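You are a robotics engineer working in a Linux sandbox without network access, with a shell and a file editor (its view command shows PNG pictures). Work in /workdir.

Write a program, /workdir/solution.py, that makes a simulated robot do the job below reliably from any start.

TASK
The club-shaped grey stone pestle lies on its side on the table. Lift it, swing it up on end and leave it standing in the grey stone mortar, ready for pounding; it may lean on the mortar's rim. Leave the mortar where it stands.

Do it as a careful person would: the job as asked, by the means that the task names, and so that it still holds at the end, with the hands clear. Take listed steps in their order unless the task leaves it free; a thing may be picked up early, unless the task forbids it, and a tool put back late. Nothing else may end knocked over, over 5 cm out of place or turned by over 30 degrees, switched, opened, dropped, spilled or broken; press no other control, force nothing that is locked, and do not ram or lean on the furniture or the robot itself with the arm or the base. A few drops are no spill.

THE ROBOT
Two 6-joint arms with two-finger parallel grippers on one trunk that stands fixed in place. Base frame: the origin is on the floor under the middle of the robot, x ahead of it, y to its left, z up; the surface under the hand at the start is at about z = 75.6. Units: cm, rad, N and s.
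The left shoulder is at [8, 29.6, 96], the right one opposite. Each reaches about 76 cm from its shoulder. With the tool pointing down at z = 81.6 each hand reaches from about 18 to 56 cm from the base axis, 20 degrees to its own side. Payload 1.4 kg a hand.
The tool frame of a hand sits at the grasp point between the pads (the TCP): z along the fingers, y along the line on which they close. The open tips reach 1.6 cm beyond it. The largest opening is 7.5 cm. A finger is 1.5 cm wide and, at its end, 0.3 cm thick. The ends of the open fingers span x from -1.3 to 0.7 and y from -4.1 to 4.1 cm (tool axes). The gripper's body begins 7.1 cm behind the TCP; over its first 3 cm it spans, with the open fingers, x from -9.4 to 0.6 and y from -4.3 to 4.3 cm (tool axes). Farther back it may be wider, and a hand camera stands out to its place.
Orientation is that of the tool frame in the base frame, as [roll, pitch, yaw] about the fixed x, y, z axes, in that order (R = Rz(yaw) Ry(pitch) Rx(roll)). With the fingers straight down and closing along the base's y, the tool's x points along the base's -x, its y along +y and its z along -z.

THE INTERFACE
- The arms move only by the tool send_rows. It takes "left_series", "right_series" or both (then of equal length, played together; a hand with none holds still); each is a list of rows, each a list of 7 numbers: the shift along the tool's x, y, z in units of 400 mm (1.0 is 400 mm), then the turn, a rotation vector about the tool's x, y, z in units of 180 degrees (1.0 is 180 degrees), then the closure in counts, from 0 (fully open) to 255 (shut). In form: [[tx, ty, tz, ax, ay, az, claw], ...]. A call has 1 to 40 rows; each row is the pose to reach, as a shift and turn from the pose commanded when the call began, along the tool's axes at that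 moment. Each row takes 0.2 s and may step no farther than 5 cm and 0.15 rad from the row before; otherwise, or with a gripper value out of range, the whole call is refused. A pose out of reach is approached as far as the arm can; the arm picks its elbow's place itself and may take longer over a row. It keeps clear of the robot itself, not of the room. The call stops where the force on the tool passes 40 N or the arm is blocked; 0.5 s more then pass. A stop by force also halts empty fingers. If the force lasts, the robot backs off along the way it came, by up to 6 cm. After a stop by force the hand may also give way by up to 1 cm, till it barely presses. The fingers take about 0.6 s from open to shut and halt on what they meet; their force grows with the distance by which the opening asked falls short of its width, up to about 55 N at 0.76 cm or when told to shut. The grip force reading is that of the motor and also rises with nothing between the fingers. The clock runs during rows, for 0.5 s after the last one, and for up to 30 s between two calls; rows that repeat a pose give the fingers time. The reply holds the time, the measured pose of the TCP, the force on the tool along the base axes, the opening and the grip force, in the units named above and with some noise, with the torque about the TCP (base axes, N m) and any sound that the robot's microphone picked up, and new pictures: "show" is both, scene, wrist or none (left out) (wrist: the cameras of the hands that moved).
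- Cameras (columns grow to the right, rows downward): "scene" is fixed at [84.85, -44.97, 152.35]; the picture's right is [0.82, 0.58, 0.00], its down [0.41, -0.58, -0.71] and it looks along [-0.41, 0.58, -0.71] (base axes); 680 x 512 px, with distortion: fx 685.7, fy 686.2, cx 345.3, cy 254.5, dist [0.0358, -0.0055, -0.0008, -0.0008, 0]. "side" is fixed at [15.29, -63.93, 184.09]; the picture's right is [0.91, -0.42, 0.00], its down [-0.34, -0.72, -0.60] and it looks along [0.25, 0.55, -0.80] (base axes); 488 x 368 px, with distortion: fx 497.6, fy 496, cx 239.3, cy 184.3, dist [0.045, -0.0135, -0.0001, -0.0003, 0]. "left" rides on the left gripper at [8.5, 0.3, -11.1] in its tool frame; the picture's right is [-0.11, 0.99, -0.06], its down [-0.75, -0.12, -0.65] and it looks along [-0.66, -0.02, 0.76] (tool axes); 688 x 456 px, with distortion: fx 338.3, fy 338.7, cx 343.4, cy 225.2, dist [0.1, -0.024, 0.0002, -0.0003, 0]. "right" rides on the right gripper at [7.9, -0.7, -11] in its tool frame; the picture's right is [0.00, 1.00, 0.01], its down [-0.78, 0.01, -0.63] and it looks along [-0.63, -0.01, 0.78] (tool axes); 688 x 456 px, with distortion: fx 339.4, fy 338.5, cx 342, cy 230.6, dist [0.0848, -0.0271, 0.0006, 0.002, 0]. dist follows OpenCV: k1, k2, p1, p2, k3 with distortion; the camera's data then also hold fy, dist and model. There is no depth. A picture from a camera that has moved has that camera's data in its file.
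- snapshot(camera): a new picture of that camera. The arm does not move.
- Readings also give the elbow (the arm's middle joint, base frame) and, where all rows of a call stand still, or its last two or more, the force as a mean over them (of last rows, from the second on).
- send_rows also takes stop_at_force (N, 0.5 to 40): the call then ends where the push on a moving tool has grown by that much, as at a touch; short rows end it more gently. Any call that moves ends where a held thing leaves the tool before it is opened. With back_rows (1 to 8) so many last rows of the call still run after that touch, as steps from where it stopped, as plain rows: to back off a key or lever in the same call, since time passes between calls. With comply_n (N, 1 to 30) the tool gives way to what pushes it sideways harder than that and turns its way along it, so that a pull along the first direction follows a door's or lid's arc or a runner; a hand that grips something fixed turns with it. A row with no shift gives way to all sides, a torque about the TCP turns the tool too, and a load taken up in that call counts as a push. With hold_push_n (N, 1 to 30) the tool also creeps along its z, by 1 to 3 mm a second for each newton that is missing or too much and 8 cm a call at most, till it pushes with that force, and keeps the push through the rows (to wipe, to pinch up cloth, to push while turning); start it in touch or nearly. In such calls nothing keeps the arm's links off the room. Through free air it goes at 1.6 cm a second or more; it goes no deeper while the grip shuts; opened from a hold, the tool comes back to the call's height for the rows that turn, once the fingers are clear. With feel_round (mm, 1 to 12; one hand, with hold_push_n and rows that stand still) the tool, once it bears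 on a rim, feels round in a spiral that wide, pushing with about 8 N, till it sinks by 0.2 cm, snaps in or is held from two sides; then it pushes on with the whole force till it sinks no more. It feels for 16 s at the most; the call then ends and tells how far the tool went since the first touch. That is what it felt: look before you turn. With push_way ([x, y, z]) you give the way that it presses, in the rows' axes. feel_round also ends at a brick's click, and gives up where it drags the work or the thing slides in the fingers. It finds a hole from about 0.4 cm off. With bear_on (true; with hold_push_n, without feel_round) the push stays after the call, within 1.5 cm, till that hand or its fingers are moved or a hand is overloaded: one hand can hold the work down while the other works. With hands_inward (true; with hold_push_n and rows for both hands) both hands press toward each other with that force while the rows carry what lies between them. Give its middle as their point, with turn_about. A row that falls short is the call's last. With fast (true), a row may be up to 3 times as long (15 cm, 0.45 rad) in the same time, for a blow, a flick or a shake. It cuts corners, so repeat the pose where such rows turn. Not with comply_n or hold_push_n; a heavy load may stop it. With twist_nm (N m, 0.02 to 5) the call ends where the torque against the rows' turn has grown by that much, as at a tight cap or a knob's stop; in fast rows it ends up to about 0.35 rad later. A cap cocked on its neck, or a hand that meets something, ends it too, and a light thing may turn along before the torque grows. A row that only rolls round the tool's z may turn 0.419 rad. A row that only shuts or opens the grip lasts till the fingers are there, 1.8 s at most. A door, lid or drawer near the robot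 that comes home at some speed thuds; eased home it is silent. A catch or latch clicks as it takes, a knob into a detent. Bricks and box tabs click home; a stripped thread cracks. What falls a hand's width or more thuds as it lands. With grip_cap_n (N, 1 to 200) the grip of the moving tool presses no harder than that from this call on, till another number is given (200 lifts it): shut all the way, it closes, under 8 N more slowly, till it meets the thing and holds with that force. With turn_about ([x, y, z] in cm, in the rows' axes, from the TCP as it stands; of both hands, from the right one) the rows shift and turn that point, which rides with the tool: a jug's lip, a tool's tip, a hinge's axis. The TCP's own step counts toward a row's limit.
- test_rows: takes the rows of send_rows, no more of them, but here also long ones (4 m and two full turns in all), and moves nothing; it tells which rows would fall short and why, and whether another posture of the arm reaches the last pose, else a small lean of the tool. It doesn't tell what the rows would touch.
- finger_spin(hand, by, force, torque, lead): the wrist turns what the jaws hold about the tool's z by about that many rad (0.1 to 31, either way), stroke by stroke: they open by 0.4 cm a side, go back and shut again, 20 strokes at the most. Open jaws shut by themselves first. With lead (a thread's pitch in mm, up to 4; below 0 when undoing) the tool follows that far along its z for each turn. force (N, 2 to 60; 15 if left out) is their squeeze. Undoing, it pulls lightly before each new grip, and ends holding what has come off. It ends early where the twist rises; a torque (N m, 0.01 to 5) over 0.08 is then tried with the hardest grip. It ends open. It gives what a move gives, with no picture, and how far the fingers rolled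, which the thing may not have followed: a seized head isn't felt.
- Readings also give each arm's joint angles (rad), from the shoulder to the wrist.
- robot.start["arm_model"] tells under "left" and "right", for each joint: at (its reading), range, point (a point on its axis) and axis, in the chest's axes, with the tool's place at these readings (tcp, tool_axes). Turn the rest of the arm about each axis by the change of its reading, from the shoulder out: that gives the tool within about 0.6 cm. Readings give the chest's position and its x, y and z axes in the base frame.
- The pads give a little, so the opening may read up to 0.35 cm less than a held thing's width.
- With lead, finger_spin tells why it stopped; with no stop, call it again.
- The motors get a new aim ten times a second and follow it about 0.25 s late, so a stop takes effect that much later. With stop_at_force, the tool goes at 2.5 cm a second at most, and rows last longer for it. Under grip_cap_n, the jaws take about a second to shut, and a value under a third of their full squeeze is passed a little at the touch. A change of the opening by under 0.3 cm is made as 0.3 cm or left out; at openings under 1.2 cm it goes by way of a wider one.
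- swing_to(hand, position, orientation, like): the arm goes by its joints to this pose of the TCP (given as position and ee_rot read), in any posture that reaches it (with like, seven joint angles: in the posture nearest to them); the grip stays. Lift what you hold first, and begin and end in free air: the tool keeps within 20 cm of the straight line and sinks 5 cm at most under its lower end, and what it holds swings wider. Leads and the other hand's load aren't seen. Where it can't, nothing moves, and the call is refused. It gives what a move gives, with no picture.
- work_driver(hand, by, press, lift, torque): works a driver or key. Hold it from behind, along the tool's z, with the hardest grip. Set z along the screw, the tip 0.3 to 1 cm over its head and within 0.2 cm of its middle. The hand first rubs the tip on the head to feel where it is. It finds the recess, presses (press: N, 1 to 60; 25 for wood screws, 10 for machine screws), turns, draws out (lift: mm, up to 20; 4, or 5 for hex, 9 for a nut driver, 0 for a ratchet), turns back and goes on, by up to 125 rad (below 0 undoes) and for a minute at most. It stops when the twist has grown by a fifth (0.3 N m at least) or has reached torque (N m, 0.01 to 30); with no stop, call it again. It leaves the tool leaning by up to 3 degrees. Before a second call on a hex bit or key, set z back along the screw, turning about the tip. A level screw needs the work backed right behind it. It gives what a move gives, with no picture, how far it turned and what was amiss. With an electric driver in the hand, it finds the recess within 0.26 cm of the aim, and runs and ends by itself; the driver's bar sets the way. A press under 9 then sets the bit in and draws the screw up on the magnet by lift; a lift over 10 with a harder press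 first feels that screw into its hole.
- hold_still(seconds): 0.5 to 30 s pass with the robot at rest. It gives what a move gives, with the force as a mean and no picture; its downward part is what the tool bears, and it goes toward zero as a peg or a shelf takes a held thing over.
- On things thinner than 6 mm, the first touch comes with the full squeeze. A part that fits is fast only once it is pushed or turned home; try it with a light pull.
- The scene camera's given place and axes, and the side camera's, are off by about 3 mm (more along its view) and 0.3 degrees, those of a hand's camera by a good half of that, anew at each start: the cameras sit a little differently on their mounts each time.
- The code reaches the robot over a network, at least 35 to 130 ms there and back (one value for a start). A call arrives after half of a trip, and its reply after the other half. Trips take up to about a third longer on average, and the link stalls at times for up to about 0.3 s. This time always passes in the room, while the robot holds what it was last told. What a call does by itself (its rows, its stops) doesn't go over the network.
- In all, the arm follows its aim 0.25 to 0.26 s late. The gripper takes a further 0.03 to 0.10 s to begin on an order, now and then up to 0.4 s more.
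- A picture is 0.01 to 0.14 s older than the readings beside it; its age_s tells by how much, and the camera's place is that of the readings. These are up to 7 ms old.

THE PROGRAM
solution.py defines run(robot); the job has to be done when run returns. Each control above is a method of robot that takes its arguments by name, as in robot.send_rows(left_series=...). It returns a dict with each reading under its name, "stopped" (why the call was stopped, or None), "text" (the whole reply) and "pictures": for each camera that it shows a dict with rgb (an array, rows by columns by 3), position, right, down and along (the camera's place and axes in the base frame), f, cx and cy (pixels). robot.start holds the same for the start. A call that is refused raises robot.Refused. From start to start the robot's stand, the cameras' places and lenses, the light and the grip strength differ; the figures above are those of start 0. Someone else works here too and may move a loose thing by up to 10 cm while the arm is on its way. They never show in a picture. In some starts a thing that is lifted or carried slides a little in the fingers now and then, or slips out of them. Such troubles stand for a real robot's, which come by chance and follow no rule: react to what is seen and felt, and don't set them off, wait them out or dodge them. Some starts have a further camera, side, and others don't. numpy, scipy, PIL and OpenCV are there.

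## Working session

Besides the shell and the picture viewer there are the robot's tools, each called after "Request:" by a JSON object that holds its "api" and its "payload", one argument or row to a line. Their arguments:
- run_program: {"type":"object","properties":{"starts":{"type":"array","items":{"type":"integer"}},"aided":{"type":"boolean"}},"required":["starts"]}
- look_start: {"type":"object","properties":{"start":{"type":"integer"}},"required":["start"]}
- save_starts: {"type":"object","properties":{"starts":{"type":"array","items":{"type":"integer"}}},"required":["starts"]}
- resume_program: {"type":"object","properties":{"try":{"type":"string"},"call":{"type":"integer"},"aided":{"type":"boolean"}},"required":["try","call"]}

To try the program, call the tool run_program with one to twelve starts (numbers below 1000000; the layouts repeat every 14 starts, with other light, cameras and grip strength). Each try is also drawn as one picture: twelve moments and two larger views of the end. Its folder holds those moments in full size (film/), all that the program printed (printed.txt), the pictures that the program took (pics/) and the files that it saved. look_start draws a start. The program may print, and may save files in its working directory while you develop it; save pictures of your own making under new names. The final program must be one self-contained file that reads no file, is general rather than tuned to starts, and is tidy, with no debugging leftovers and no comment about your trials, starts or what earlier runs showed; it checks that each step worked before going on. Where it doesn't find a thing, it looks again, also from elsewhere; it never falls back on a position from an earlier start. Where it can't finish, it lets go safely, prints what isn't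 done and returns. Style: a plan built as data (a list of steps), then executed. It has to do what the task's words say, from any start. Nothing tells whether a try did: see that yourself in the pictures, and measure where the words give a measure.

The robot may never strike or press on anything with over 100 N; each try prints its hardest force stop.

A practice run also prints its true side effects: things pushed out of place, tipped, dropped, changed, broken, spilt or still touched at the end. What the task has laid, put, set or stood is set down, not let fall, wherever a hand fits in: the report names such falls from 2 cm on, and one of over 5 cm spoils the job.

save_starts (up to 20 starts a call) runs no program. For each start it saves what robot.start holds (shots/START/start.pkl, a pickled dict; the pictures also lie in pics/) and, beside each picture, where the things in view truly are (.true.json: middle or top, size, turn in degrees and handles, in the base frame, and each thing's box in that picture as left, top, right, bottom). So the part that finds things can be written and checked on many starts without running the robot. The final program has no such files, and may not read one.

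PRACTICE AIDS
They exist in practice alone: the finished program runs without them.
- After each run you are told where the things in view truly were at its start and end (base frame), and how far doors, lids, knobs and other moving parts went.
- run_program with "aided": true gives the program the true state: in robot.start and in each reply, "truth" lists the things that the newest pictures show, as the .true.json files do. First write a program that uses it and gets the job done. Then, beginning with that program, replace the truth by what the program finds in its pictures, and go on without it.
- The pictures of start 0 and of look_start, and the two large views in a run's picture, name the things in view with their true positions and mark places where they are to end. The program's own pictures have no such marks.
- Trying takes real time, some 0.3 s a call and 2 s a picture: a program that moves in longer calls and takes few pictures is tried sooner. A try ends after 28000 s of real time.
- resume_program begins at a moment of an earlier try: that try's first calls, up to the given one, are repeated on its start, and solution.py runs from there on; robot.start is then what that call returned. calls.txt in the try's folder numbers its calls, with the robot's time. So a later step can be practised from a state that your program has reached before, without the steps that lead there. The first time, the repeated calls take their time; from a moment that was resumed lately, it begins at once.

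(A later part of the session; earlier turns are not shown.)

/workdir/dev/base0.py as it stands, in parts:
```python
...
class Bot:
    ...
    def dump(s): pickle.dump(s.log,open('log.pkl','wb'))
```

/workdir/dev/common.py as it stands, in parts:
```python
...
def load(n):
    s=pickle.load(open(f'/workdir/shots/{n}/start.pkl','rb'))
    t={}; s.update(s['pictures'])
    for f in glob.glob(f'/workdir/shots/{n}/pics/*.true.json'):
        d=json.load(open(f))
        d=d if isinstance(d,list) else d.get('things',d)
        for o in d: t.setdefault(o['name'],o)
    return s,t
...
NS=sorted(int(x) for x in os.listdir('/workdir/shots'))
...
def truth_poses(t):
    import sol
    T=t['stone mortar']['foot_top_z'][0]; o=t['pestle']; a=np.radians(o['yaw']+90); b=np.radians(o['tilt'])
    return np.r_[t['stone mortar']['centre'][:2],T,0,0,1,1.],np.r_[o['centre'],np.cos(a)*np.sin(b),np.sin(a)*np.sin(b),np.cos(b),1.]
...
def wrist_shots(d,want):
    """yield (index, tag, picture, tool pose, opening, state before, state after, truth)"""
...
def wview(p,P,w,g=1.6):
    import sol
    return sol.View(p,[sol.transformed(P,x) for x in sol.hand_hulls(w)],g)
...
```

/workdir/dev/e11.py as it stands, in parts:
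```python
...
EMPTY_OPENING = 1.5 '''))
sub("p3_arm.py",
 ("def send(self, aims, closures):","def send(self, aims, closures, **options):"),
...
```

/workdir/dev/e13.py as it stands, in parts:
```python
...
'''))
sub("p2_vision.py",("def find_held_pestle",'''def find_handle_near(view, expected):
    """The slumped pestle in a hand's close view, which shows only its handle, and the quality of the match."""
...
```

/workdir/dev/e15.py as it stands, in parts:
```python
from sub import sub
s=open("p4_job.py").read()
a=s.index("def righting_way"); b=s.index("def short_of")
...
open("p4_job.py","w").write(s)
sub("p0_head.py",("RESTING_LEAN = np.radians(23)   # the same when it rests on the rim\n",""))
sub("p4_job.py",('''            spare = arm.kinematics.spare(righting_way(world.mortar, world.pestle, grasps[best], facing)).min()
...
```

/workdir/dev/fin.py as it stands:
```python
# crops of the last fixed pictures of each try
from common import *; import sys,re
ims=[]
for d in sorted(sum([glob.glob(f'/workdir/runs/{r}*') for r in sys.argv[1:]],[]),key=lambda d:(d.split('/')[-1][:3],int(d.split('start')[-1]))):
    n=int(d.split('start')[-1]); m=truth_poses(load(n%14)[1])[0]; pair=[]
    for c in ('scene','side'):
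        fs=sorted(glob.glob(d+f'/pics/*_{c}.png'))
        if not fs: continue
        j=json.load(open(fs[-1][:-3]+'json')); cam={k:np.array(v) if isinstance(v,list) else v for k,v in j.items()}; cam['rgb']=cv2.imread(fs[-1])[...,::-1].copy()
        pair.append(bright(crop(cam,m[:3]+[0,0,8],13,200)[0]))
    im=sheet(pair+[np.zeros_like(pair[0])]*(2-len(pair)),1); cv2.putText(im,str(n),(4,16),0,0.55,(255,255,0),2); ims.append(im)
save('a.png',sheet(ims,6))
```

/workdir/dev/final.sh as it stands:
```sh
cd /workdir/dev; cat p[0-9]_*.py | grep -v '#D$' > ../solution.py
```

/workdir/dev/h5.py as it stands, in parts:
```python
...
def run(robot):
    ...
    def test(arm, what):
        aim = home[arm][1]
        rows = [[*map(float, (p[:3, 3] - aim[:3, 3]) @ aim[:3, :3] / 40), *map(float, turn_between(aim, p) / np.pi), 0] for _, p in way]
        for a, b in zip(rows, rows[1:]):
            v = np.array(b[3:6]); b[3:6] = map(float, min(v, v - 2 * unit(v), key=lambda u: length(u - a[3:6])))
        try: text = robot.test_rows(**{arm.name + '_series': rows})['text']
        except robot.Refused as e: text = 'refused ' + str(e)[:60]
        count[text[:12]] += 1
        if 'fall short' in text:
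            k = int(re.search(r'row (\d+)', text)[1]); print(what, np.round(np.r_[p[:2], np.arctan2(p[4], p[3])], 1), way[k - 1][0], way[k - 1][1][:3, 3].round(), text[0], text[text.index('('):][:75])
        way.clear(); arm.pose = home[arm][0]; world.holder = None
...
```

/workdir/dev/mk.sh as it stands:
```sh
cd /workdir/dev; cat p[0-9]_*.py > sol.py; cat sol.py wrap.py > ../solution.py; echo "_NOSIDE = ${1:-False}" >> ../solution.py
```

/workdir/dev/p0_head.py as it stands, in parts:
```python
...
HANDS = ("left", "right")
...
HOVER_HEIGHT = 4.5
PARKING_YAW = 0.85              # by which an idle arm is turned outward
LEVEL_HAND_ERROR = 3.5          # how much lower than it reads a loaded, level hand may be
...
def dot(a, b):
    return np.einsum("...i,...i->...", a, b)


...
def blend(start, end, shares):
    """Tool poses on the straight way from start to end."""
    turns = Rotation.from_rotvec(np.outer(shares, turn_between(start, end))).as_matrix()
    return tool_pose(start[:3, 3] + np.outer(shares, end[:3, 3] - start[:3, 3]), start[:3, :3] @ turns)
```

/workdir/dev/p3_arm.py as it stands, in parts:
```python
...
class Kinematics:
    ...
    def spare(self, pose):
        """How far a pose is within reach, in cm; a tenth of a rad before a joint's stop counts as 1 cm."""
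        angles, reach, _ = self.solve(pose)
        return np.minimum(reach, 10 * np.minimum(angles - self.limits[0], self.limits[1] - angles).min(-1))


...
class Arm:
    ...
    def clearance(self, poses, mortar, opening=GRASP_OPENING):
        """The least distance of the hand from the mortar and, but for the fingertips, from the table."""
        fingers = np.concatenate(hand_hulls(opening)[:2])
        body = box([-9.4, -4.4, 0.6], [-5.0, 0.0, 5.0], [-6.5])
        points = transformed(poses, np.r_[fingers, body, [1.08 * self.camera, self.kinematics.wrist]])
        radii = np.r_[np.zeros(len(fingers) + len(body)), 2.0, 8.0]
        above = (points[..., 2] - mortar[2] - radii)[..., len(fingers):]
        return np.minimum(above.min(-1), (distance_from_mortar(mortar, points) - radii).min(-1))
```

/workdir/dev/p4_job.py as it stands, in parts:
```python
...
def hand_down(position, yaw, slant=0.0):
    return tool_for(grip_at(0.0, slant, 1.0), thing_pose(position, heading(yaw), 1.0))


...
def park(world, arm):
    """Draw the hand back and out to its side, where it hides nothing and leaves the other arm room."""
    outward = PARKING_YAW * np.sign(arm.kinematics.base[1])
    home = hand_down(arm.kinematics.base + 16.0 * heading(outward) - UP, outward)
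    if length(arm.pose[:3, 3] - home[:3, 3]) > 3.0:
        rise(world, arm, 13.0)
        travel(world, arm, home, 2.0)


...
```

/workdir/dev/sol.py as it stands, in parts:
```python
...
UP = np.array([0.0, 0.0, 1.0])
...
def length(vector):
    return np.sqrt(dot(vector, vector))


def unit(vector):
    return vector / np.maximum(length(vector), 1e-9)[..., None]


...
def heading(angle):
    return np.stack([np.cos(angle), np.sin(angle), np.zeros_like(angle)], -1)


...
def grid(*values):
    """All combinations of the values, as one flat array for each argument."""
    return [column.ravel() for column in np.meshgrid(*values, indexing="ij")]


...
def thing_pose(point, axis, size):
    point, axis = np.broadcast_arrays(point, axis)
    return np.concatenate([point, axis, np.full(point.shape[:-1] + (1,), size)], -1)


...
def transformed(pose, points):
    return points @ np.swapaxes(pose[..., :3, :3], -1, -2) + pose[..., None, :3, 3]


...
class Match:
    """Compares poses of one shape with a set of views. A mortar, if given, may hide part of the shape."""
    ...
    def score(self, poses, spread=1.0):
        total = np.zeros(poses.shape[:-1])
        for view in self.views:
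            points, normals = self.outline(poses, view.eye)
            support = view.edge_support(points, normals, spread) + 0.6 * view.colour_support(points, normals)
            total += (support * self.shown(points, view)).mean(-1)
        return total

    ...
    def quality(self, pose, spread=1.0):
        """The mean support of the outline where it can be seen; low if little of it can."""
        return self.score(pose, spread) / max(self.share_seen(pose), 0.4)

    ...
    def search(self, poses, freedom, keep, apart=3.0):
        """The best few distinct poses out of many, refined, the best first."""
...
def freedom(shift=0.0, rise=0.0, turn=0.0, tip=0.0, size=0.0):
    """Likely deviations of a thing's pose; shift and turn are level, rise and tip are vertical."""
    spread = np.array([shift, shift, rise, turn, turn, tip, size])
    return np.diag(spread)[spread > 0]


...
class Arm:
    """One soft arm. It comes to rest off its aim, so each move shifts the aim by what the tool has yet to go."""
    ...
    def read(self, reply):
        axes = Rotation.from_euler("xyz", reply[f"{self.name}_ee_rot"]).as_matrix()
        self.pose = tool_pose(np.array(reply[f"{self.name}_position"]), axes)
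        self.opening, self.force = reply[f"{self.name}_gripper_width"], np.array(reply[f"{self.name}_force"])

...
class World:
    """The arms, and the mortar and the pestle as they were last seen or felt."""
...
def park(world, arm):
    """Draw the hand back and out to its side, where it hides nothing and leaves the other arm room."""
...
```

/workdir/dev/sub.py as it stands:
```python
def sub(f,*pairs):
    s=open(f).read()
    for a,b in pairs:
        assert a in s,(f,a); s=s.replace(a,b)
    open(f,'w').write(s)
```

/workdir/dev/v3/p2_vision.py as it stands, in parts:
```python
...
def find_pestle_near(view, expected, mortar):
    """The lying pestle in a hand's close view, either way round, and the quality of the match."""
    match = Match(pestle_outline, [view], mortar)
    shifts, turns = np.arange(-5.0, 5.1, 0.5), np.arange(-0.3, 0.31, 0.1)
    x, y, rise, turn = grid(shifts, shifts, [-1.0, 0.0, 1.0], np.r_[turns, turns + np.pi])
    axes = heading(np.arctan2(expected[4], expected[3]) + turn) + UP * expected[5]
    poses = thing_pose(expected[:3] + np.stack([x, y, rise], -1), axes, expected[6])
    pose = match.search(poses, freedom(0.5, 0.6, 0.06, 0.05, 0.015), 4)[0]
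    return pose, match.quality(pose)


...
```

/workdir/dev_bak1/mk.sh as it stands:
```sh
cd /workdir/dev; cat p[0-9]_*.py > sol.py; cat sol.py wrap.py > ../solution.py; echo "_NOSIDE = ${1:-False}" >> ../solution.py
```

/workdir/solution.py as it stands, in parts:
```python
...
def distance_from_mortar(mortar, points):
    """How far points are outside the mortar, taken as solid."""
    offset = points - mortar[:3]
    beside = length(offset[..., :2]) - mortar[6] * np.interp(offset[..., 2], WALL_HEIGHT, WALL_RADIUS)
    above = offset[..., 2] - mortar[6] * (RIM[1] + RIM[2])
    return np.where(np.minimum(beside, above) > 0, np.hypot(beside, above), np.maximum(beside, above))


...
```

View /workdir/dev/a.png

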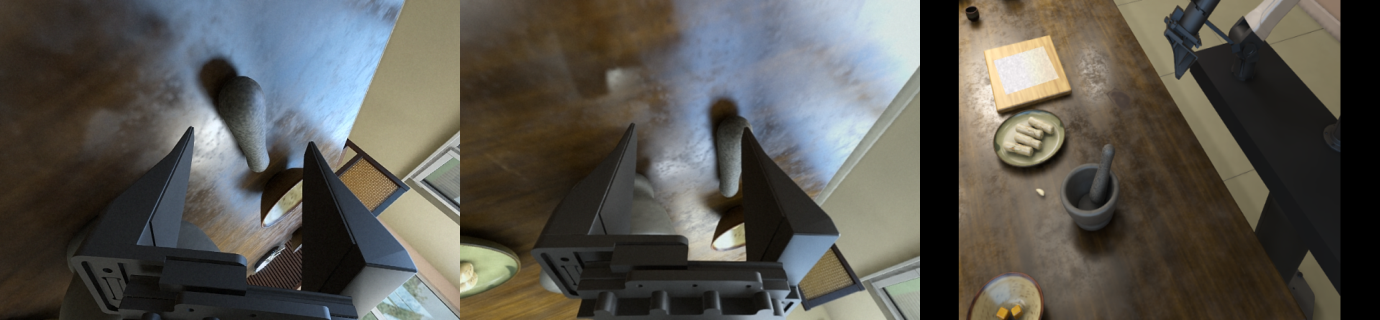

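```bash
cd /workdir/dev && export OMP_NUM_THREADS=1 OPENBLAS_NUM_THREADS=1 && cat > t19.py <<'E'
from common import *; from sol import *; import sys
part=int(sys.argv[1]); ds={}
for f in sorted(glob.glob('/workdir/runs/*/log.pkl')): ds[f.split('start')[-1]]=f.split('/')[-2]
out=[]
for d in sorted(ds.values())[part::2]:
    for i,tag,p,P,w,st,st2,T in list(wrist_shots(d,'sight_grasp'))[:6]:
        if 'pestle' not in T or 'stone mortar' not in T: continue
        tp=truth_poses(T)[1]; e=st['pestle']; M=Match(pestle_outline,[wview(p,P,w)],st['mortar']); r=[]
        for flip in (0,np.pi):
            s=np.arange(-5.0,5.1,0.5); x,y,z,turn=grid(s,s,[-1.,0,1],np.arange(-0.3,0.31,0.1)+flip)
            poses=thing_pose(e[:3]+np.stack([x,y,z],-1),heading(np.arctan2(tp[4],tp[3])+turn)+UP*e[5],e[6])
            f=M.search(poses,freedom(0.5,0.6,0.06,0.05,0.015),2)[0]; r+=[M.score(f),M.quality(f),length(f[:2]-e[:2])]
        dip=np.degrees(np.arcsin(unit(p['position']-tp[:3])[2]))
        out.append((d,i,tag[:5],*np.round(r+[dip],2).tolist()))
pickle.dump(out,open(f't19_{part}.pkl','wb'))
E
(timeout 560 python t19.py 0 & timeout 560 python t19.py 1; wait) 2>&1 | tail -5; python - <<'E'
import pickle,numpy as np
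from common import *; from sol import *
R=sum((pickle.load(open(f'/workdir/dev/t19_{p}.pkl','rb')) for p in (0,1)),[]); print(len(R))
for r in sorted(R,key=lambda r:r[3]-r[6])[:9]: print(r)
print(np.percentile([r[3]-r[6] for r in R],[5,10,25,50,90]).round(2), 'dip',np.percentile([r[-1] for r in R],[0,5,10,25,50]).round(0))
for r in sorted(R,key=lambda r:r[4])[:6]: print(r)
L=pickle.load(open('/workdir/runs/036_start1/log.pkl','rb'))
class F: start=L[0][1]
a=Arm(F,'right'); a.read(L[-1][1]); print(transformed(a.pose,1.08*a.camera[None])-a.kinematics.base)
E
```

```text
188
('012_start8', 75, 'reach', 0.31, 0.31, 0.48, 0.77, 0.77, 0.63, 68.93)
('018_start13', 46, 'strad', 0.33, 0.33, 6.3, 0.75, 0.75, 0.08, 55.63)
('012_start8', 78, 'take/', 0.24, 0.32, 2.16, 0.65, 0.78, 0.33, 75.34)
('018_start13', 43, 'reach', 0.36, 0.36, 4.33, 0.75, 0.75, 0.16, 52.02)
('018_start13', 81, 'strad', 0.25, 0.25, 0.71, 0.63, 0.68, 0.32, 86.88)
('018_start13', 78, 'reach', 0.33, 0.33, 4.3, 0.67, 0.67, 0.18, 84.03)
('036_start7', 20, 'reach', 0.36, 0.56, 2.17, 0.44, 0.65, 2.62, 31.8)
('036_start7', 32, 'reach', 0.38, 0.59, 2.13, 0.43, 0.67, 2.73, 31.84)
('020_start19', 9, 'strad', 0.32, 0.32, 4.28, 0.36, 0.36, 3.92, 33.15)
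[0.01 0.14 0.23 0.32 0.45] dip [17. 29. 30. 36. 45.]
('018_start13', 81, 'strad', 0.25, 0.25, 0.71, 0.63, 0.68, 0.32, 86.88)
('012_start8', 75, 'reach', 0.31, 0.31, 0.48, 0.77, 0.77, 0.63, 68.93)
('020_start19', 9, 'strad', 0.32, 0.32, 4.28, 0.36, 0.36, 3.92, 33.15)
('012_start8', 78, 'take/', 0.24, 0.32, 2.16, 0.65, 0.78, 0.33, 75.34)
('036_start12', 50, 'strad', 0.33, 0.33, 0.31, 0.29, 0.29, 6.03, 16.87)
('018_start13', 46, 'strad', 0.33, 0.33, 6.3, 0.75, 0.75, 0.08, 55.63)
[[7.66607859 3.48963688 1.86519435]]
```

```bash
cd /workdir/dev && export OMP_NUM_THREADS=1 OPENBLAS_NUM_THREADS=1 && python - <<'E'
from sub import sub
sub('p4_job.py',("arm.kinematics.base + 16.0 * heading(outward)","arm.kinematics.base + 22.0 * heading(outward)"))
sub('p0_head.py',("PARKING_YAW = 0.85 ","PARKING_YAW = 0.8  "))
sub('p3_arm.py',
('''"""The least distance of the hand from the mortar and, but for the fingertips, from the table."""''',
 '''"""The least room between hand and mortar, hand (but for the fingers) and table, camera and the arm's base."""'''),
('''        return np.minimum(above.min(-1), (distance_from_mortar(mortar, points) - radii).min(-1))''',
 '''        from_base = length(points[..., -2, :2] - self.kinematics.base[:2]) - 10.5
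        return np.min([above.min(-1), (distance_from_mortar(mortar, points) - radii).min(-1), from_base], axis=0)'''))
sub('p2_vision.py',
('''    pose = match.search(poses, freedom(0.5, 0.6, 0.06, 0.05, 0.015), 4)[0]
''','''    found = match.search(poses, freedom(0.5, 0.6, 0.06, 0.05, 0.015), 5)
    pose = max(found, key=lambda pose: match.score(pose) + 0.05 * dot(pose[3:6], expected[3:6]))
'''))
sub('h5.py',("        aim = home[arm][1]\n","""        aim = home[arm][1]; k = max(1, 40 // len(way))
        way[:] = [(n, q) for (_, a), (n, b) in zip([('', aim)] + way, way) for q in blend(a, b, np.linspace(0, 1, k + 1)[1:])]
"""))
E
sh mk.sh; cat h5.py >> ../solution.py; python - <<'E'
from common import *; from sol import *
R=[]
for n in NS:
    s,t=load(n)
    class F: start=s
    for h in HANDS:
        a=Arm(F,h); side=np.sign(a.kinematics.base[1]); o=PARKING_YAW*side; home=hand_down(a.kinematics.base+22*heading(o)-UP,o)
        P=np.r_[blend(a.pose,home,np.linspace(0,1,20)),blend(home,hand_down(np.array([34.0,24.0*side,108.]),-0.65*side,0.45),np.linspace(0,1,20))]
        R.append((length(transformed(P,1.08*a.camera[None])[:,0,:2]-a.kinematics.base[:2]).min(),a.kinematics.spare(P).min(),a.pose[2,3]))
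print(np.min(R,0))
E
```

```text
[7.69013134e+00 4.11785727e-02 8.84100000e+01]
```

Request:
{"api": "run_program", "payload": {
  "starts": [1,3,10,0],
  "aided": true
}}

```text
start 1: the program ran to its end; ended at 68 s after 63 calls; force stops 0; side effects: none; picture: runs/037_start1/film.png
truly, at the start (base frame, cm): pestle middle [59.4, 4.9, 77.9], turned -89.0 degrees; stone mortar middle [58.9, -10.2, 80.7], turned -100.0 degrees; spring roll middle [65.3, -40.2, 78.0], turned -49.0 degrees; spring roll middle [68.8, -39.3, 78.0], turned -42.0 degrees; spring roll middle [69.8, -36.0, 78.0], turned -45.0 degrees; dinner plate middle [69.1, -37.4, 77.3], turned -44.0 degrees; garlic clove middle [69.9, -20.1, 76.7], turned -58.0 degrees; spring roll middle [72.8, -34.5, 78.0], turned -38.0 degrees; spring roll wrapper middle [65.1, -65.1, 77.9], its own corners [[55.9, -57.3, 77.9], [57.3, -74.2, 77.9], [74.3, -72.8, 77.9], [72.9, -55.9, 77.9]], 100% lying open; rolling board middle [65.1, -65.1, 77.1], turned -89.0 degrees
truly, at the end (base frame, cm): pestle middle [59.4, 4.9, 77.9], turned -89.0 degrees; stone mortar middle [58.9, -10.2, 80.7], turned -100.0 degrees
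no plan [67.7 -0.1  0.   2. ]
{'every row is': 59, 'no plan': 1}

start 3: the program ran to its end; ended at 72 s after 74 calls; force stops 0; side effects: none; picture: runs/037_start3/film.png
truly, at the start (base frame, cm): pestle middle [61.2, -0.6, 77.3], turned -94.0 degrees; stone mortar middle [60.3, -17.2, 80.0], turned -76.0 degrees
truly, at the end (base frame, cm): pestle middle [61.2, -0.6, 77.3], turned -94.0 degrees; stone mortar middle [60.3, -17.2, 80.0], turned -76.0 degrees; spring roll middle [60.2, -36.6, 77.3], turned -108.0 degrees
{'every row is': 70}

start 10: the program ran to its end; ended at 62 s after 65 calls; force stops 0; side effects: none; picture: runs/037_start10/film.png
truly, at the start (base frame, cm): pestle middle [58.4, 5.7, 78.5], turned -94.0 degrees; stone mortar middle [56.8, -9.4, 81.2], turned -95.0 degrees; spring roll middle [62.5, -39.5, 78.5], turned -66.0 degrees; spring roll middle [66.2, -39.6, 78.5], turned -59.0 degrees; dinner plate middle [67.0, -37.9, 77.8], turned -61.0 degrees; spring roll middle [68.1, -36.8, 78.5], turned -62.0 degrees; garlic clove middle [66.7, -20.0, 77.2], turned -63.0 degrees; spring roll middle [71.4, -36.2, 78.5], turned -55.0 degrees; spring roll wrapper middle [58.1, -64.4, 78.3], its own corners [[49.6, -55.9, 78.3], [49.5, -72.9, 78.3], [66.5, -72.9, 78.3], [66.6, -55.9, 78.3]], 100% lying open; rolling board middle [58.1, -64.4, 77.6], turned -94.0 degrees
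truly, at the end (base frame, cm): pestle middle [58.4, 5.7, 78.5], turned -94.0 degrees; stone mortar middle [56.8, -9.4, 81.2], turned -95.0 degrees; spring roll middle [62.5, -39.5, 78.5], turned -66.0 degrees; spring roll wrapper middle [58.1, -64.4, 78.3], its own corners [[49.6, -55.9, 78.3], [49.5, -72.9, 78.3], [66.5, -72.9, 78.3], [66.6, -55.9, 78.3]], 100% lying open; rolling board middle [58.1, -64.4, 77.6], turned -94.0 degrees
{'every row is': 61}

start 0: the program ran to its end; ended at 63 s after 67 calls; force stops 0; side effects: none; picture: runs/037_start0/film.png
truly, at the start (base frame, cm): pestle middle [57.8, 18.0, 77.3], turned -84.0 degrees; stone mortar middle [60.8, 1.6, 80.0], turned -76.0 degrees; spring roll middle [60.4, -21.4, 77.3], turned -123.0 degrees; spring roll middle [58.9, -18.0, 77.3], turned -130.0 degrees; dinner plate middle [62.3, -21.3, 76.6], turned -125.0 degrees; spring roll middle [63.7, -21.9, 77.3], turned -126.0 degrees; spring roll middle [65.7, -24.6, 77.3], turned -119.0 degrees; spring roll wrapper middle [69.6, -51.1, 77.3], its own corners [[59.8, -44.2, 77.3], [62.7, -60.9, 77.3], [79.4, -58.1, 77.3], [76.5, -41.3, 77.3]], 100% lying open; rolling board middle [69.6, -51.1, 76.5], turned -84.0 degrees; garlic clove middle [70.4, -5.9, 76.0], turned -53.0 degrees
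truly, at the end (base frame, cm): pestle middle [57.8, 18.0, 77.3], turned -84.0 degrees; stone mortar middle [60.8, 1.6, 80.0], turned -76.0 degrees
{'every row is': 63}
```

```bash
cd /workdir/dev && export OMP_NUM_THREADS=1 OPENBLAS_NUM_THREADS=1 && cat > t20.py <<'E'
from common import *; from sol import *
np.set_printoptions(precision=1,suppress=True,linewidth=200)
R=[]
for n in NS:
    s,t=load(n)
    class F: start=s
    w=World(F)
    for a in w.arms:
        P=[a.pose[None]]; p0=a.pose
        def settle(goal,*x,a=a): P.append(blend(a.pose,goal,np.linspace(0,1,20))); a.pose=goal
        a.settle=settle; park(w,a); k=len(P)-1; P1=np.concatenate(P)
        C=transformed(P1,1.08*a.camera[None])[:,0]-a.kinematics.base; i=length(C[:,:2]).argmin(); sp=a.kinematics.spare(P1)
        R.append((length(C[i,:2]),sp.min(),n,a.name,k,p0[:3,3],i,C[i,2].round(1),sp.argmin()))
for r in sorted(R,key=lambda r:r[0])[:8]: print(*np.round(r[:2],1),*r[2:])
print()
for r in sorted(R,key=lambda r:r[1])[:8]: print(*np.round(r[:2],1),*r[2:])
side=-1; P=blend(a.pose,hand_down(np.array([34.0,24.0*side,108.]),-0.65*side,0.45),np.linspace(0,1,10)); print(a.kinematics.spare(P), length((transformed(P,1.08*a.camera[None])[:,0]-a.kinematics.base)[:,:2]))
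E
python t20.py
```

```text
7.7 0.1 3 right 1 [ 23.6 -13.4 103.3] 12 14.6 0
7.7 0.1 5003 right 1 [ 24.2 -13.1 103.6] 13 13.9 0
8.0 0.1 27 right 1 [ 25.3  -9.9 103.1] 14 13.6 0
8.1 0.0 900009 right 1 [ 23.8 -13.1 103.4] 13 14.2 0
8.1 0.1 5001 right 1 [ 24.3 -12.9 103.6] 13 14.1 0
8.2 0.1 19 right 1 [ 24.5 -12.1 103.3] 13 14.2 0
8.2 0.1 5 right 1 [ 24.2 -13.1 103.7] 13 13.8 0
8.2 0.1 7 right 1 [ 25.8  -9.1 102.8] 14 13.5 0

12.2 0.0 17 left 1 [ 30.5  30.2 103.3] 14 13.3 0
12.6 0.0 3 left 1 [ 30.5  30.  103.3] 14 13.6 0
8.1 0.0 900009 right 1 [ 23.8 -13.1 103.4] 13 14.2 0
9.9 0.0 6 left 1 [ 27.5  19.  103.3] 13 13.7 0
12.7 0.1 5015 left 1 [ 30.5  30.1 103.2] 14 13.4 0
9.5 0.1 17 right 1 [ 27.1 -19.2 103.3] 12 14.2 0
8.9 0.1 20 left 1 [ 26.5  20.1 103.3] 12 14.5 0
9.8 0.1 5004 left 1 [ 27.   19.5 103.3] 12 14.5 0
[3.4 3.1 2.9 2.7 2.5 2.5 2.4 2.4 2.3 2.2] [13.2 12.2 11.6 11.3 11.5 12.1 13.  14.4 16.1 18.2]
```

```bash
cd /workdir/dev && sh mk.sh; cat h6.py >> ../solution.py
```

```text
(no output)
```

Request:
{"api": "run_program", "payload": {
  "starts": [1],
  "aided": true
}}

```text
start 1: the program ran to its end; ended at 403 s after 200 calls; force stops 0; side effects: none; picture: runs/038_start1/film.png
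truly, at the start (base frame, cm): pestle middle [59.4, 4.9, 77.9], turned -89.0 degrees; stone mortar middle [58.9, -10.2, 80.7], turned -100.0 degrees; spring roll middle [65.3, -40.2, 78.0], turned -49.0 degrees; spring roll middle [68.8, -39.3, 78.0], turned -42.0 degrees; spring roll middle [69.8, -36.0, 78.0], turned -45.0 degrees; dinner plate middle [69.1, -37.4, 77.3], turned -44.0 degrees; garlic clove middle [69.9, -20.1, 76.7], turned -58.0 degrees; spring roll middle [72.8, -34.5, 78.0], turned -38.0 degrees; spring roll wrapper middle [65.1, -65.1, 77.9], its own corners [[55.9, -57.3, 77.9], [57.3, -74.2, 77.9], [74.3, -72.8, 77.9], [72.9, -55.9, 77.9]], 100% lying open; rolling board middle [65.1, -65.1, 77.1], turned -89.0 degrees
truly, at the end (base frame, cm): pestle middle [54.7, -11.6, 86.0], turned 130.0 degrees; stone mortar middle [58.5, -10.3, 80.7], turned -100.0 degrees
```

```bash
cd /workdir/runs && for d in 038_*; do grep -h "^That\|^Done\|^Not\|^fetch\|Error" $d/out.txt | sed 's/  */ /g' | cut -c1-170; grep -h "lean_on_rim" $d/out.txt | tail -1 | awk '{print "stood by", $5}'; done; cd ../dev; sh final.sh; cd ..; awk 'length>120{print FILENAME": "FNR": "length}' solution.py; grep -c '#D' solution.py; python -B -c "import solution"
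```

```text
That didn't work: right hand out of reach, approached as far as the arm can: row 4 (row 4: joint 4 at its end (1 is at the shoulder); short by 0.3 cm and 0.052 rad)
That didn't work: stopped in row 26 (right hand): the held thing left the tool; the commanded pose is now the measured one
That didn't work: laid at the test place
Done: the pestle stands in the mortar, leaning 20 degrees.
stood by r
0
```

```bash
cd /workdir && cp solution.py dev/v4_solution.py && mkdir -p dev/v4 && cp dev/p[0-9]_*.py dev/v4/; grep -h "^push\|^rim" runs/038_start1/out.txt | sed 's/  */ /g' | tr '\n' ';'; grep -h " T " runs/038_start1/out.txt | awk '{print $2,$(NF-2),$(NF-1)}' | uniq -f1 | tr '\n' ';'; grep -h "lean_on_rim" runs/038_start1/out.txt | awk '{print $2}' | sed -n '1p;$p'
```

```text
rim [ 0.41 -0.04 -0.25 -0.04 0.01 -0. 0. ] [ 0.59 3.07 16.48 0.43];rim [-0. -0.22 -0.46 -0.02 0. -0. 0. ] [ 0.66 1.5 19.82 0.7 ];push -1.49 0.12 3.4;push -1.49 0.26 4.9;push -1.45 0.37 5.7;push -1.42 0.49 5.6;push -1.25 0.47 5.9;push -1.12 0.50 7.0;push -1.11 0.64 9.0;push -1.09 0.76 11.7;push -0.87 0.69 10.3;push -0.73 0.71 10.6;push -0.65 0.77 9.9;push -0.40 0.68 9.7;3 [58.9, -10.2,;199 [58.5, -10.3,;180
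191
```

Request:
{"api": "run_program", "payload": {
  "starts": [127,137,138,139,140,141,142,143,144,145,146,147]
}}

```text
start 127: the program ran to its end; ended at 259 s after 153 calls; force stops 0; side effects: none; picture: runs/039_start127/film.png
truly, at the start (base frame, cm): pestle middle [59.4, 4.9, 77.9], turned -89.0 degrees; stone mortar middle [58.9, -10.2, 80.7], turned -100.0 degrees; spring roll middle [65.3, -40.2, 78.0], turned -49.0 degrees; spring roll middle [68.8, -39.3, 78.0], turned -42.0 degrees; dinner plate middle [69.1, -37.4, 77.3], turned -44.0 degrees; spring roll middle [69.8, -36.0, 78.0], turned -45.0 degrees; garlic clove middle [69.9, -20.1, 76.7], turned -58.0 degrees; spring roll middle [72.8, -34.5, 78.0], turned -38.0 degrees; spring roll wrapper middle [65.1, -65.1, 77.9], its own corners [[55.9, -57.3, 77.9], [57.3, -74.2, 77.9], [74.3, -72.8, 77.9], [72.9, -55.9, 77.9]], 100% lying open; rolling board middle [65.1, -65.1, 77.1], turned -89.0 degrees
truly, at the end (base frame, cm): pestle middle [55.6, -7.8, 85.9], turned 173.0 degrees; stone mortar middle [58.9, -10.2, 80.7], turned -100.0 degrees
draw the left hand back
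draw the right hand back
find the mortar and the pestle
draw the right hand back
reach over the pestle
straddle the pestle
grip the pestle
lift the pestle
That didn't work: stopped in row 6 (left hand): the held thing left the tool; the commanded pose is now the measured one
open the fingers
draw the left hand back
draw the right hand back
find the mortar and the pestle
draw the right hand back
reach over the pestle
straddle the pestle
grip the pestle
lift the pestle
carry the pestle nearer
lay the pestle down
let go
draw the right hand back
reach over the pestle
straddle the pestle
grip the pestle
lift the pestle
swing the pestle up on end
raise it above the rim
bring it over the mortar
lower it to the mortar's floor
seat it near the rim
lean it on the rim
let go
back off
draw the left hand back
see that the pestle stands
Done: the pestle stands in the mortar, leaning 23 degrees.

start 137: the program ran to its end; ended at 203 s after 123 calls; force stops 0; side effects: none; picture: runs/039_start137/film.png
truly, at the start (base frame, cm): pestle middle [64.3, 6.9, 78.0], turned -88.0 degrees; stone mortar middle [65.8, -8.0, 80.7], turned -75.0 degrees; spring roll middle [65.2, -32.3, 78.0], turned -63.0 degrees; spring roll middle [68.9, -32.2, 78.0], turned -56.0 degrees; dinner plate middle [69.6, -30.5, 77.3], turned -58.0 degrees; spring roll middle [70.7, -29.4, 78.0], turned -59.0 degrees; spring roll middle [74.0, -28.6, 78.0], turned -52.0 degrees; garlic clove middle [75.5, -17.7, 76.7], turned -57.0 degrees; mango chunk middle [81.1, 18.4, 78.2], turned 127.0 degrees
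truly, at the end (base frame, cm): pestle middle [62.9, -5.0, 85.9], turned -121.0 degrees; stone mortar middle [65.8, -8.0, 80.7], turned -75.0 degrees
draw the left hand back
draw the right hand back
find the mortar and the pestle
draw the right hand back
reach over the pestle
straddle the pestle
grip the pestle
lift the pestle
carry the pestle nearer
lay the pestle down
let go
draw the right hand back
reach over the pestle
straddle the pestle
grip the pestle
lift the pestle
swing the pestle up on end
raise it above the rim
bring it over the mortar
lower it to the mortar's floor
seat it near the rim
lean it on the rim
let go
back off
draw the left hand back
see that the pestle stands
Done: the pestle stands in the mortar, leaning 26 degrees.

start 138: the program ran to its end; ended at 205 s after 128 calls; force stops 0; side effects: none; picture: runs/039_start138/film.png
truly, at the start (base frame, cm): pestle middle [64.0, 13.9, 77.8], turned -88.0 degrees; stone mortar middle [66.0, -2.4, 80.6], turned -90.0 degrees; spring roll middle [65.2, -21.5, 77.9], turned -121.0 degrees; spring roll middle [67.3, -24.6, 77.9], turned -114.0 degrees; dinner plate middle [69.1, -24.3, 77.2], turned -116.0 degrees; spring roll middle [70.7, -24.6, 77.9], turned -117.0 degrees; spring roll middle [73.1, -27.0, 77.9], turned -110.0 degrees; garlic clove middle [75.0, -10.8, 76.6], turned -57.0 degrees; spring roll wrapper middle [71.3, -55.9, 77.8], its own corners [[62.0, -48.3, 77.8], [63.7, -65.2, 77.8], [80.7, -63.4, 77.8], [78.9, -46.5, 77.8]], 100% lying open; rolling board middle [71.3, -55.9, 77.0], turned -88.0 degrees
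truly, at the end (base frame, cm): pestle middle [62.4, -0.5, 86.0], turned -110.0 degrees; stone mortar middle [66.0, -2.4, 80.6], turned -90.0 degrees
draw the left hand back
draw the right hand back
find the mortar and the pestle
draw the right hand back
reach over the pestle
straddle the pestle
grip the pestle
lift the pestle
carry the pestle nearer
lay the pestle down
let go
draw the right hand back
reach over the pestle
straddle the pestle
grip the pestle
lift the pestle
swing the pestle up on end
raise it above the rim
bring it over the mortar
lower it to the mortar's floor
seat it near the rim
lean it on the rim
let go
back off
draw the left hand back
see that the pestle stands
Done: the pestle stands in the mortar, leaning 20 degrees.

start 139: the program ran to its end; ended at 261 s after 158 calls; force stops 0; side effects: none; picture: runs/039_start139/film.png
truly, at the start (base frame, cm): pestle middle [64.9, 14.0, 77.1], turned -87.0 degrees; stone mortar middle [67.2, -1.7, 79.8], turned -89.0 degrees; spring roll middle [65.8, -24.8, 77.1], turned -118.0 degrees; spring roll middle [68.0, -27.8, 77.1], turned -111.0 degrees; dinner plate middle [69.8, -27.4, 76.4], turned -113.0 degrees; spring roll middle [71.3, -27.6, 77.1], turned -114.0 degrees; spring roll middle [73.8, -29.9, 77.1], turned -107.0 degrees; garlic clove middle [76.1, -10.6, 75.8], turned -57.0 degrees; spring roll wrapper middle [72.7, -55.7, 77.1], its own corners [[63.3, -48.2, 77.1], [65.3, -65.1, 77.1], [82.2, -63.2, 77.1], [80.2, -46.3, 77.1]], 100% lying open; rolling board middle [72.7, -55.7, 76.2], turned -87.0 degrees
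truly, at the end (base frame, cm): pestle middle [63.8, 0.7, 85.0], turned -149.0 degrees; stone mortar middle [67.2, -1.7, 79.8], turned -89.0 degrees
draw the left hand back
draw the right hand back
find the mortar and the pestle
draw the right hand back
reach over the pestle
straddle the pestle
grip the pestle
lift the pestle
carry the pestle nearer
That didn't work: stopped in row 11 (left hand): the held thing left the tool; the commanded pose is now the measured one
open the fingers
draw the left hand back
draw the right hand back
find the mortar and the pestle
draw the right hand back
reach over the pestle
straddle the pestle
grip the pestle
lift the pestle
carry the pestle nearer
lay the pestle down
let go
draw the right hand back
reach over the pestle
straddle the pestle
grip the pestle
lift the pestle
swing the pestle up on end
raise it above the rim
bring it over the mortar
lower it to the mortar's floor
seat it near the rim
lean it on the rim
let go
back off
draw the left hand back
see that the pestle stands
Done: the pestle stands in the mortar, leaning 23 degrees.

start 140: the program ran to its end; ended at 205 s after 125 calls; force stops 0; side effects: none; picture: runs/039_start140/film.png
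truly, at the start (base frame, cm): pestle middle [57.8, 18.0, 77.3], turned -84.0 degrees; stone mortar middle [60.8, 1.6, 80.0], turned -76.0 degrees; spring roll middle [60.4, -21.4, 77.3], turned -123.0 degrees; spring roll middle [58.9, -18.0, 77.3], turned -130.0 degrees; dinner plate middle [62.3, -21.3, 76.6], turned -125.0 degrees; spring roll middle [63.7, -21.9, 77.3], turned -126.0 degrees; spring roll middle [65.7, -24.6, 77.3], turned -119.0 degrees; spring roll wrapper middle [69.6, -51.1, 77.3], its own corners [[59.8, -44.2, 77.3], [62.7, -60.9, 77.3], [79.4, -58.1, 77.3], [76.5, -41.3, 77.3]], 100% lying open; rolling board middle [69.6, -51.1, 76.5], turned -84.0 degrees; garlic clove middle [70.4, -5.9, 76.0], turned -53.0 degrees
truly, at the end (base frame, cm): pestle middle [57.0, 3.5, 85.2], turned -129.0 degrees; stone mortar middle [60.7, 1.6, 80.0], turned -77.0 degrees
draw the left hand back
draw the right hand back
find the mortar and the pestle
draw the right hand back
reach over the pestle
straddle the pestle
grip the pestle
lift the pestle
carry the pestle nearer
lay the pestle down
let go
draw the right hand back
reach over the pestle
straddle the pestle
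grip the pestle
lift the pestle
swing the pestle up on end
raise it above the rim
bring it over the mortar
lower it to the mortar's floor
seat it near the rim
lean it on the rim
let go
back off
draw the left hand back
see that the pestle stands
Done: the pestle stands in the mortar, leaning 24 degrees.

start 141: the program ran to its end; ended at 202 s after 126 calls; force stops 0; side effects: none; picture: runs/039_start141/film.png
truly, at the start (base frame, cm): pestle middle [59.4, 4.9, 77.9], turned -89.0 degrees; stone mortar middle [58.9, -10.2, 80.7], turned -100.0 degrees; spring roll middle [65.3, -40.2, 78.0], turned -49.0 degrees; spring roll middle [68.8, -39.3, 78.0], turned -42.0 degrees; dinner plate middle [69.1, -37.4, 77.3], turned -44.0 degrees; spring roll middle [69.8, -36.0, 78.0], turned -45.0 degrees; garlic clove middle [69.9, -20.1, 76.7], turned -58.0 degrees; spring roll middle [72.8, -34.5, 78.0], turned -38.0 degrees; spring roll wrapper middle [65.1, -65.1, 77.9], its own corners [[55.9, -57.3, 77.9], [57.3, -74.2, 77.9], [74.3, -72.8, 77.9], [72.9, -55.9, 77.9]], 100% lying open; rolling board middle [65.1, -65.1, 77.1], turned -89.0 degrees
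truly, at the end (base frame, cm): pestle middle [55.6, -7.8, 86.0], turned -128.0 degrees; stone mortar middle [58.9, -10.2, 80.7], turned -100.0 degrees
draw the left hand back
draw the right hand back
find the mortar and the pestle
draw the right hand back
reach over the pestle
straddle the pestle
grip the pestle
lift the pestle
carry the pestle nearer
lay the pestle down
let go
draw the right hand back
reach over the pestle
straddle the pestle
grip the pestle
lift the pestle
swing the pestle up on end
raise it above the rim
bring it over the mortar
lower it to the mortar's floor
seat it near the rim
lean it on the rim
let go
back off
draw the left hand back
see that the pestle stands
Done: the pestle stands in the mortar, leaning 22 degrees.

start 142: the program ran to its end; ended at 199 s after 118 calls; force stops 0; side effects: none; picture: runs/039_start142/film.png
truly, at the start (base frame, cm): pestle middle [65.1, 12.3, 78.6], turned -85.0 degrees; stone mortar middle [67.6, -4.3, 81.3], turned -67.0 degrees; spring roll middle [69.1, -21.9, 78.7], turned -129.0 degrees; spring roll middle [70.7, -25.3, 78.7], turned -122.0 degrees; dinner plate middle [72.6, -25.2, 78.0], turned -124.0 degrees; spring roll middle [74.1, -25.7, 78.7], turned -125.0 degrees; spring roll middle [76.1, -28.4, 78.7], turned -118.0 degrees; garlic clove middle [77.2, -11.9, 77.4], turned -54.0 degrees
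truly, at the end (base frame, cm): pestle middle [64.1, -2.2, 86.7], turned -105.0 degrees; stone mortar middle [67.6, -4.3, 81.3], turned -67.0 degrees
draw the left hand back
draw the right hand back
find the mortar and the pestle
draw the right hand back
reach over the pestle
straddle the pestle
grip the pestle
lift the pestle
carry the pestle nearer
lay the pestle down
let go
draw the right hand back
reach over the pestle
straddle the pestle
grip the pestle
lift the pestle
swing the pestle up on end
raise it above the rim
bring it over the mortar
lower it to the mortar's floor
seat it near the rim
lean it on the rim
let go
back off
draw the left hand back
see that the pestle stands
Done: the pestle stands in the mortar, leaning 23 degrees.

start 143: the program ran to its end; ended at 345 s after 185 calls; force stops 0; side effects: none; picture: runs/039_start143/film.png
truly, at the start (base frame, cm): pestle middle [61.2, -0.6, 77.3], turned -94.0 degrees; stone mortar middle [60.3, -17.2, 80.0], turned -76.0 degrees
truly, at the end (base frame, cm): pestle middle [56.9, -14.8, 85.3], turned -97.0 degrees; stone mortar middle [60.2, -17.2, 80.0], turned -76.0 degrees; spring roll middle [60.2, -36.6, 77.3], turned -108.0 degrees
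draw the left hand back
draw the right hand back
find the mortar and the pestle
draw the left hand back
reach over the pestle
straddle the pestle
grip the pestle
lift the pestle
carry the pestle nearer
lay the pestle down
let go
draw the right hand back
reach over the pestle
straddle the pestle
grip the pestle
lift the pestle
That didn't work: stopped in row 4 (left hand): the held thing left the tool; the commanded pose is now the measured one
open the fingers
draw the left hand back
draw the right hand back
find the mortar and the pestle
draw the right hand back
reach over the pestle
straddle the pestle
grip the pestle
lift the pestle
That didn't work: stopped in row 6 (left hand): the held thing left the tool; the commanded pose is now the measured one
open the fingers
draw the left hand back
draw the right hand back
find the mortar and the pestle
draw the right hand back
reach over the pestle
straddle the pestle
grip the pestle
lift the pestle
swing the pestle up on end
raise it above the rim
bring it over the mortar
lower it to the mortar's floor
seat it near the rim
lean it on the rim
let go
back off
draw the left hand back
see that the pestle stands
Done: the pestle stands in the mortar, leaning 22 degrees.

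start 144: the program ran to its end; ended at 225 s after 133 calls; force stops 0; side effects: none; picture: runs/039_start144/film.png
truly, at the start (base frame, cm): pestle middle [60.3, 6.7, 78.0], turned -87.0 degrees; stone mortar middle [60.7, -8.7, 80.7], turned -90.0 degrees; spring roll middle [68.3, -35.4, 78.0], turned -51.0 degrees; spring roll middle [71.9, -34.5, 78.0], turned -44.0 degrees; dinner plate middle [72.2, -32.7, 77.3], turned -46.0 degrees; spring roll middle [73.0, -31.3, 78.0], turned -47.0 degrees; garlic clove middle [71.9, -17.8, 76.7], turned -56.0 degrees; spring roll middle [76.1, -29.9, 78.0], turned -40.0 degrees; mango chunk middle [78.6, 15.3, 78.2], turned 161.0 degrees; small speckled bowl middle [80.1, 14.8, 78.9], turned -79.0 degrees
truly, at the end (base frame, cm): pestle middle [56.9, -6.6, 86.1], turned -124.0 degrees; stone mortar middle [60.4, -8.6, 80.7], turned -93.0 degrees
draw the left hand back
draw the right hand back
find the mortar and the pestle
draw the right hand back
reach over the pestle
straddle the pestle
grip the pestle
lift the pestle
carry the pestle nearer
lay the pestle down
let go
draw the right hand back
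reach over the pestle
straddle the pestle
grip the pestle
lift the pestle
swing the pestle up on end
raise it above the rim
bring it over the mortar
lower it to the mortar's floor
seat it near the rim
lean it on the rim
let go
back off
draw the left hand back
see that the pestle stands
Done: the pestle stands in the mortar, leaning 21 degrees.

start 145: the program ran to its end; ended at 218 s after 133 calls; force stops 0; side effects: none; picture: runs/039_start145/film.png
truly, at the start (base frame, cm): pestle middle [63.0, 1.7, 77.3], turned -96.0 degrees; stone mortar middle [61.6, -12.8, 80.0], turned -94.0 degrees; spring roll middle [58.2, -36.7, 77.3], turned -155.0 degrees; spring roll middle [58.2, -40.4, 77.3], turned -148.0 degrees; dinner plate middle [59.9, -41.2, 76.6], turned -150.0 degrees; spring roll middle [61.0, -42.3, 77.3], turned -151.0 degrees; spring roll middle [61.7, -45.6, 77.3], turned -144.0 degrees; garlic clove middle [70.3, -24.3, 76.0], turned -66.0 degrees; spring roll wrapper middle [59.9, -68.4, 77.3], its own corners [[51.8, -59.5, 77.3], [51.1, -76.5, 77.3], [68.1, -77.2, 77.3], [68.8, -60.2, 77.3]], 100% lying open; rolling board middle [59.9, -68.4, 76.4], turned -96.0 degrees
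truly, at the end (base frame, cm): pestle middle [58.7, -9.9, 85.3], turned -134.0 degrees; stone mortar middle [61.6, -12.8, 80.0], turned -94.0 degrees; spring roll middle [58.2, -40.4, 77.3], turned -148.0 degrees; spring roll middle [58.2, -36.7, 77.3], turned -155.0 degrees; dinner plate middle [59.9, -41.2, 76.6], turned -150.0 degrees; spring roll middle [61.0, -42.3, 77.3], turned -151.0 degrees; spring roll middle [61.7, -45.6, 77.3], turned -144.0 degrees
draw the left hand back
draw the right hand back
find the mortar and the pestle
draw the right hand back
reach over the pestle
straddle the pestle
grip the pestle
lift the pestle
carry the pestle nearer
lay the pestle down
let go
draw the right hand back
reach over the pestle
straddle the pestle
grip the pestle
lift the pestle
swing the pestle up on end
raise it above the rim
bring it over the mortar
lower it to the mortar's floor
seat it near the rim
lean it on the rim
let go
back off
draw the left hand back
see that the pestle stands
Done: the pestle stands in the mortar, leaning 22 degrees.

start 146: the program ran to its end; ended at 324 s after 196 calls; force stops 0; side effects: none; picture: runs/039_start146/film.png
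truly, at the start (base frame, cm): pestle middle [62.4, 17.7, 77.3], turned -85.0 degrees; stone mortar middle [62.8, 1.3, 80.0], turned -82.0 degrees; spring roll middle [74.9, -26.8, 77.3], turned -37.0 degrees; spring roll middle [78.2, -25.1, 77.3], turned -30.0 degrees; dinner plate middle [78.1, -23.2, 76.6], turned -32.0 degrees; spring roll middle [78.6, -21.7, 77.3], turned -33.0 degrees; spring roll wrapper middle [73.1, -51.7, 77.3], its own corners [[63.4, -44.6, 77.3], [66.0, -61.4, 77.3], [82.8, -58.8, 77.3], [80.2, -42.0, 77.3]], 100% lying open; rolling board middle [73.1, -51.7, 76.5], turned -85.0 degrees; garlic clove middle [74.7, -6.5, 76.0], turned -54.0 degrees; spring roll middle [81.2, -19.6, 77.3], turned -26.0 degrees
truly, at the end (base frame, cm): pestle middle [59.3, 3.5, 85.2], turned 174.0 degrees; stone mortar middle [62.8, 1.4, 80.0], turned -81.0 degrees
draw the left hand back
draw the right hand back
find the mortar and the pestle
draw the right hand back
reach over the pestle
straddle the pestle
grip the pestle
lift the pestle
carry the pestle nearer
lay the pestle down
let go
draw the right hand back
reach over the pestle
straddle the pestle
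grip the pestle
lift the pestle
swing the pestle up on end
That didn't work: stopped in row 11 (left hand): the held thing left the tool; the commanded pose is now the measured one
open the fingers
draw the left hand back
draw the right hand back
find the mortar and the pestle
draw the right hand back
reach over the pestle
straddle the pestle
grip the pestle
lift the pestle
carry the pestle nearer
lay the pestle down
let go
draw the right hand back
reach over the pestle
straddle the pestle
grip the pestle
lift the pestle
swing the pestle up on end
raise it above the rim
bring it over the mortar
lower it to the mortar's floor
seat it near the rim
lean it on the rim
let go
back off
draw the left hand back
see that the pestle stands
Done: the pestle stands in the mortar, leaning 25 degrees.

start 147: the program ran to its end; ended at 391 s after 221 calls; force stops 0; side effects: none; picture: runs/039_start147/film.png
truly, at the start (base frame, cm): pestle middle [62.6, 10.4, 76.8], turned -85.0 degrees; stone mortar middle [64.9, -5.6, 79.5], turned -78.0 degrees
truly, at the end (base frame, cm): pestle middle [61.4, -3.5, 84.9], turned -28.0 degrees; stone mortar middle [64.9, -5.6, 79.5], turned -78.0 degrees
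draw the left hand back
draw the right hand back
find the mortar and the pestle
draw the right hand back
reach over the pestle
straddle the pestle
grip the pestle
lift the pestle
carry the pestle nearer
lay the pestle down
let go
draw the right hand back
reach over the pestle
straddle the pestle
grip the pestle
lift the pestle
swing the pestle up on end
That didn't work: stopped in row 12 (left hand): the held thing left the tool; the commanded pose is now the measured one
open the fingers
draw the left hand back
draw the right hand back
find the mortar and the pestle
draw the right hand back
reach over the pestle
straddle the pestle
grip the pestle
lift the pestle
carry the pestle nearer
lay the pestle down
let go
draw the right hand back
reach over the pestle
straddle the pestle
grip the pestle
lift the pestle
swing the pestle up on end
That didn't work: stopped in row 11 (left hand): the held thing left the tool; the commanded pose is now the measured one
open the fingers
draw the left hand back
draw the right hand back
find the mortar and the pestle
draw the right hand back
reach over the pestle
straddle the pestle
grip the pestle
lift the pestle
swing the pestle up on end
raise it above the rim
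bring it over the mortar
lower it to the mortar's floor
seat it near the rim
lean it on the rim
let go
back off
draw the left hand back
see that the pestle stands
Done: the pestle stands in the mortar, leaning 20 degrees.
```

```bash
cd /workdir/dev && python fin.py 039; python -c "
import cv2; a=cv2.imread('a.png'); print(a.shape)"; cmp ../solution.py ../runs/039_start147/solution.py && echo same; grep -c "left the tool" ../runs/039_*/printed.txt | tr '\n' ' '
```

```text
(800, 1200, 3)
same
../runs/039_start127/printed.txt:1 ../runs/039_start137/printed.txt:0 ../runs/039_start138/printed.txt:0 ../runs/039_start139/printed.txt:1 ../runs/039_start140/printed.txt:0 ../runs/039_start141/printed.txt:0 ../runs/039_start142/printed.txt:0 ../runs/039_start143/printed.txt:2 ../runs/039_start144/printed.txt:0 ../runs/039_start145/printed.txt:0 ../runs/039_start146/printed.txt:1 ../runs/039_start147/printed.txt:2 
```

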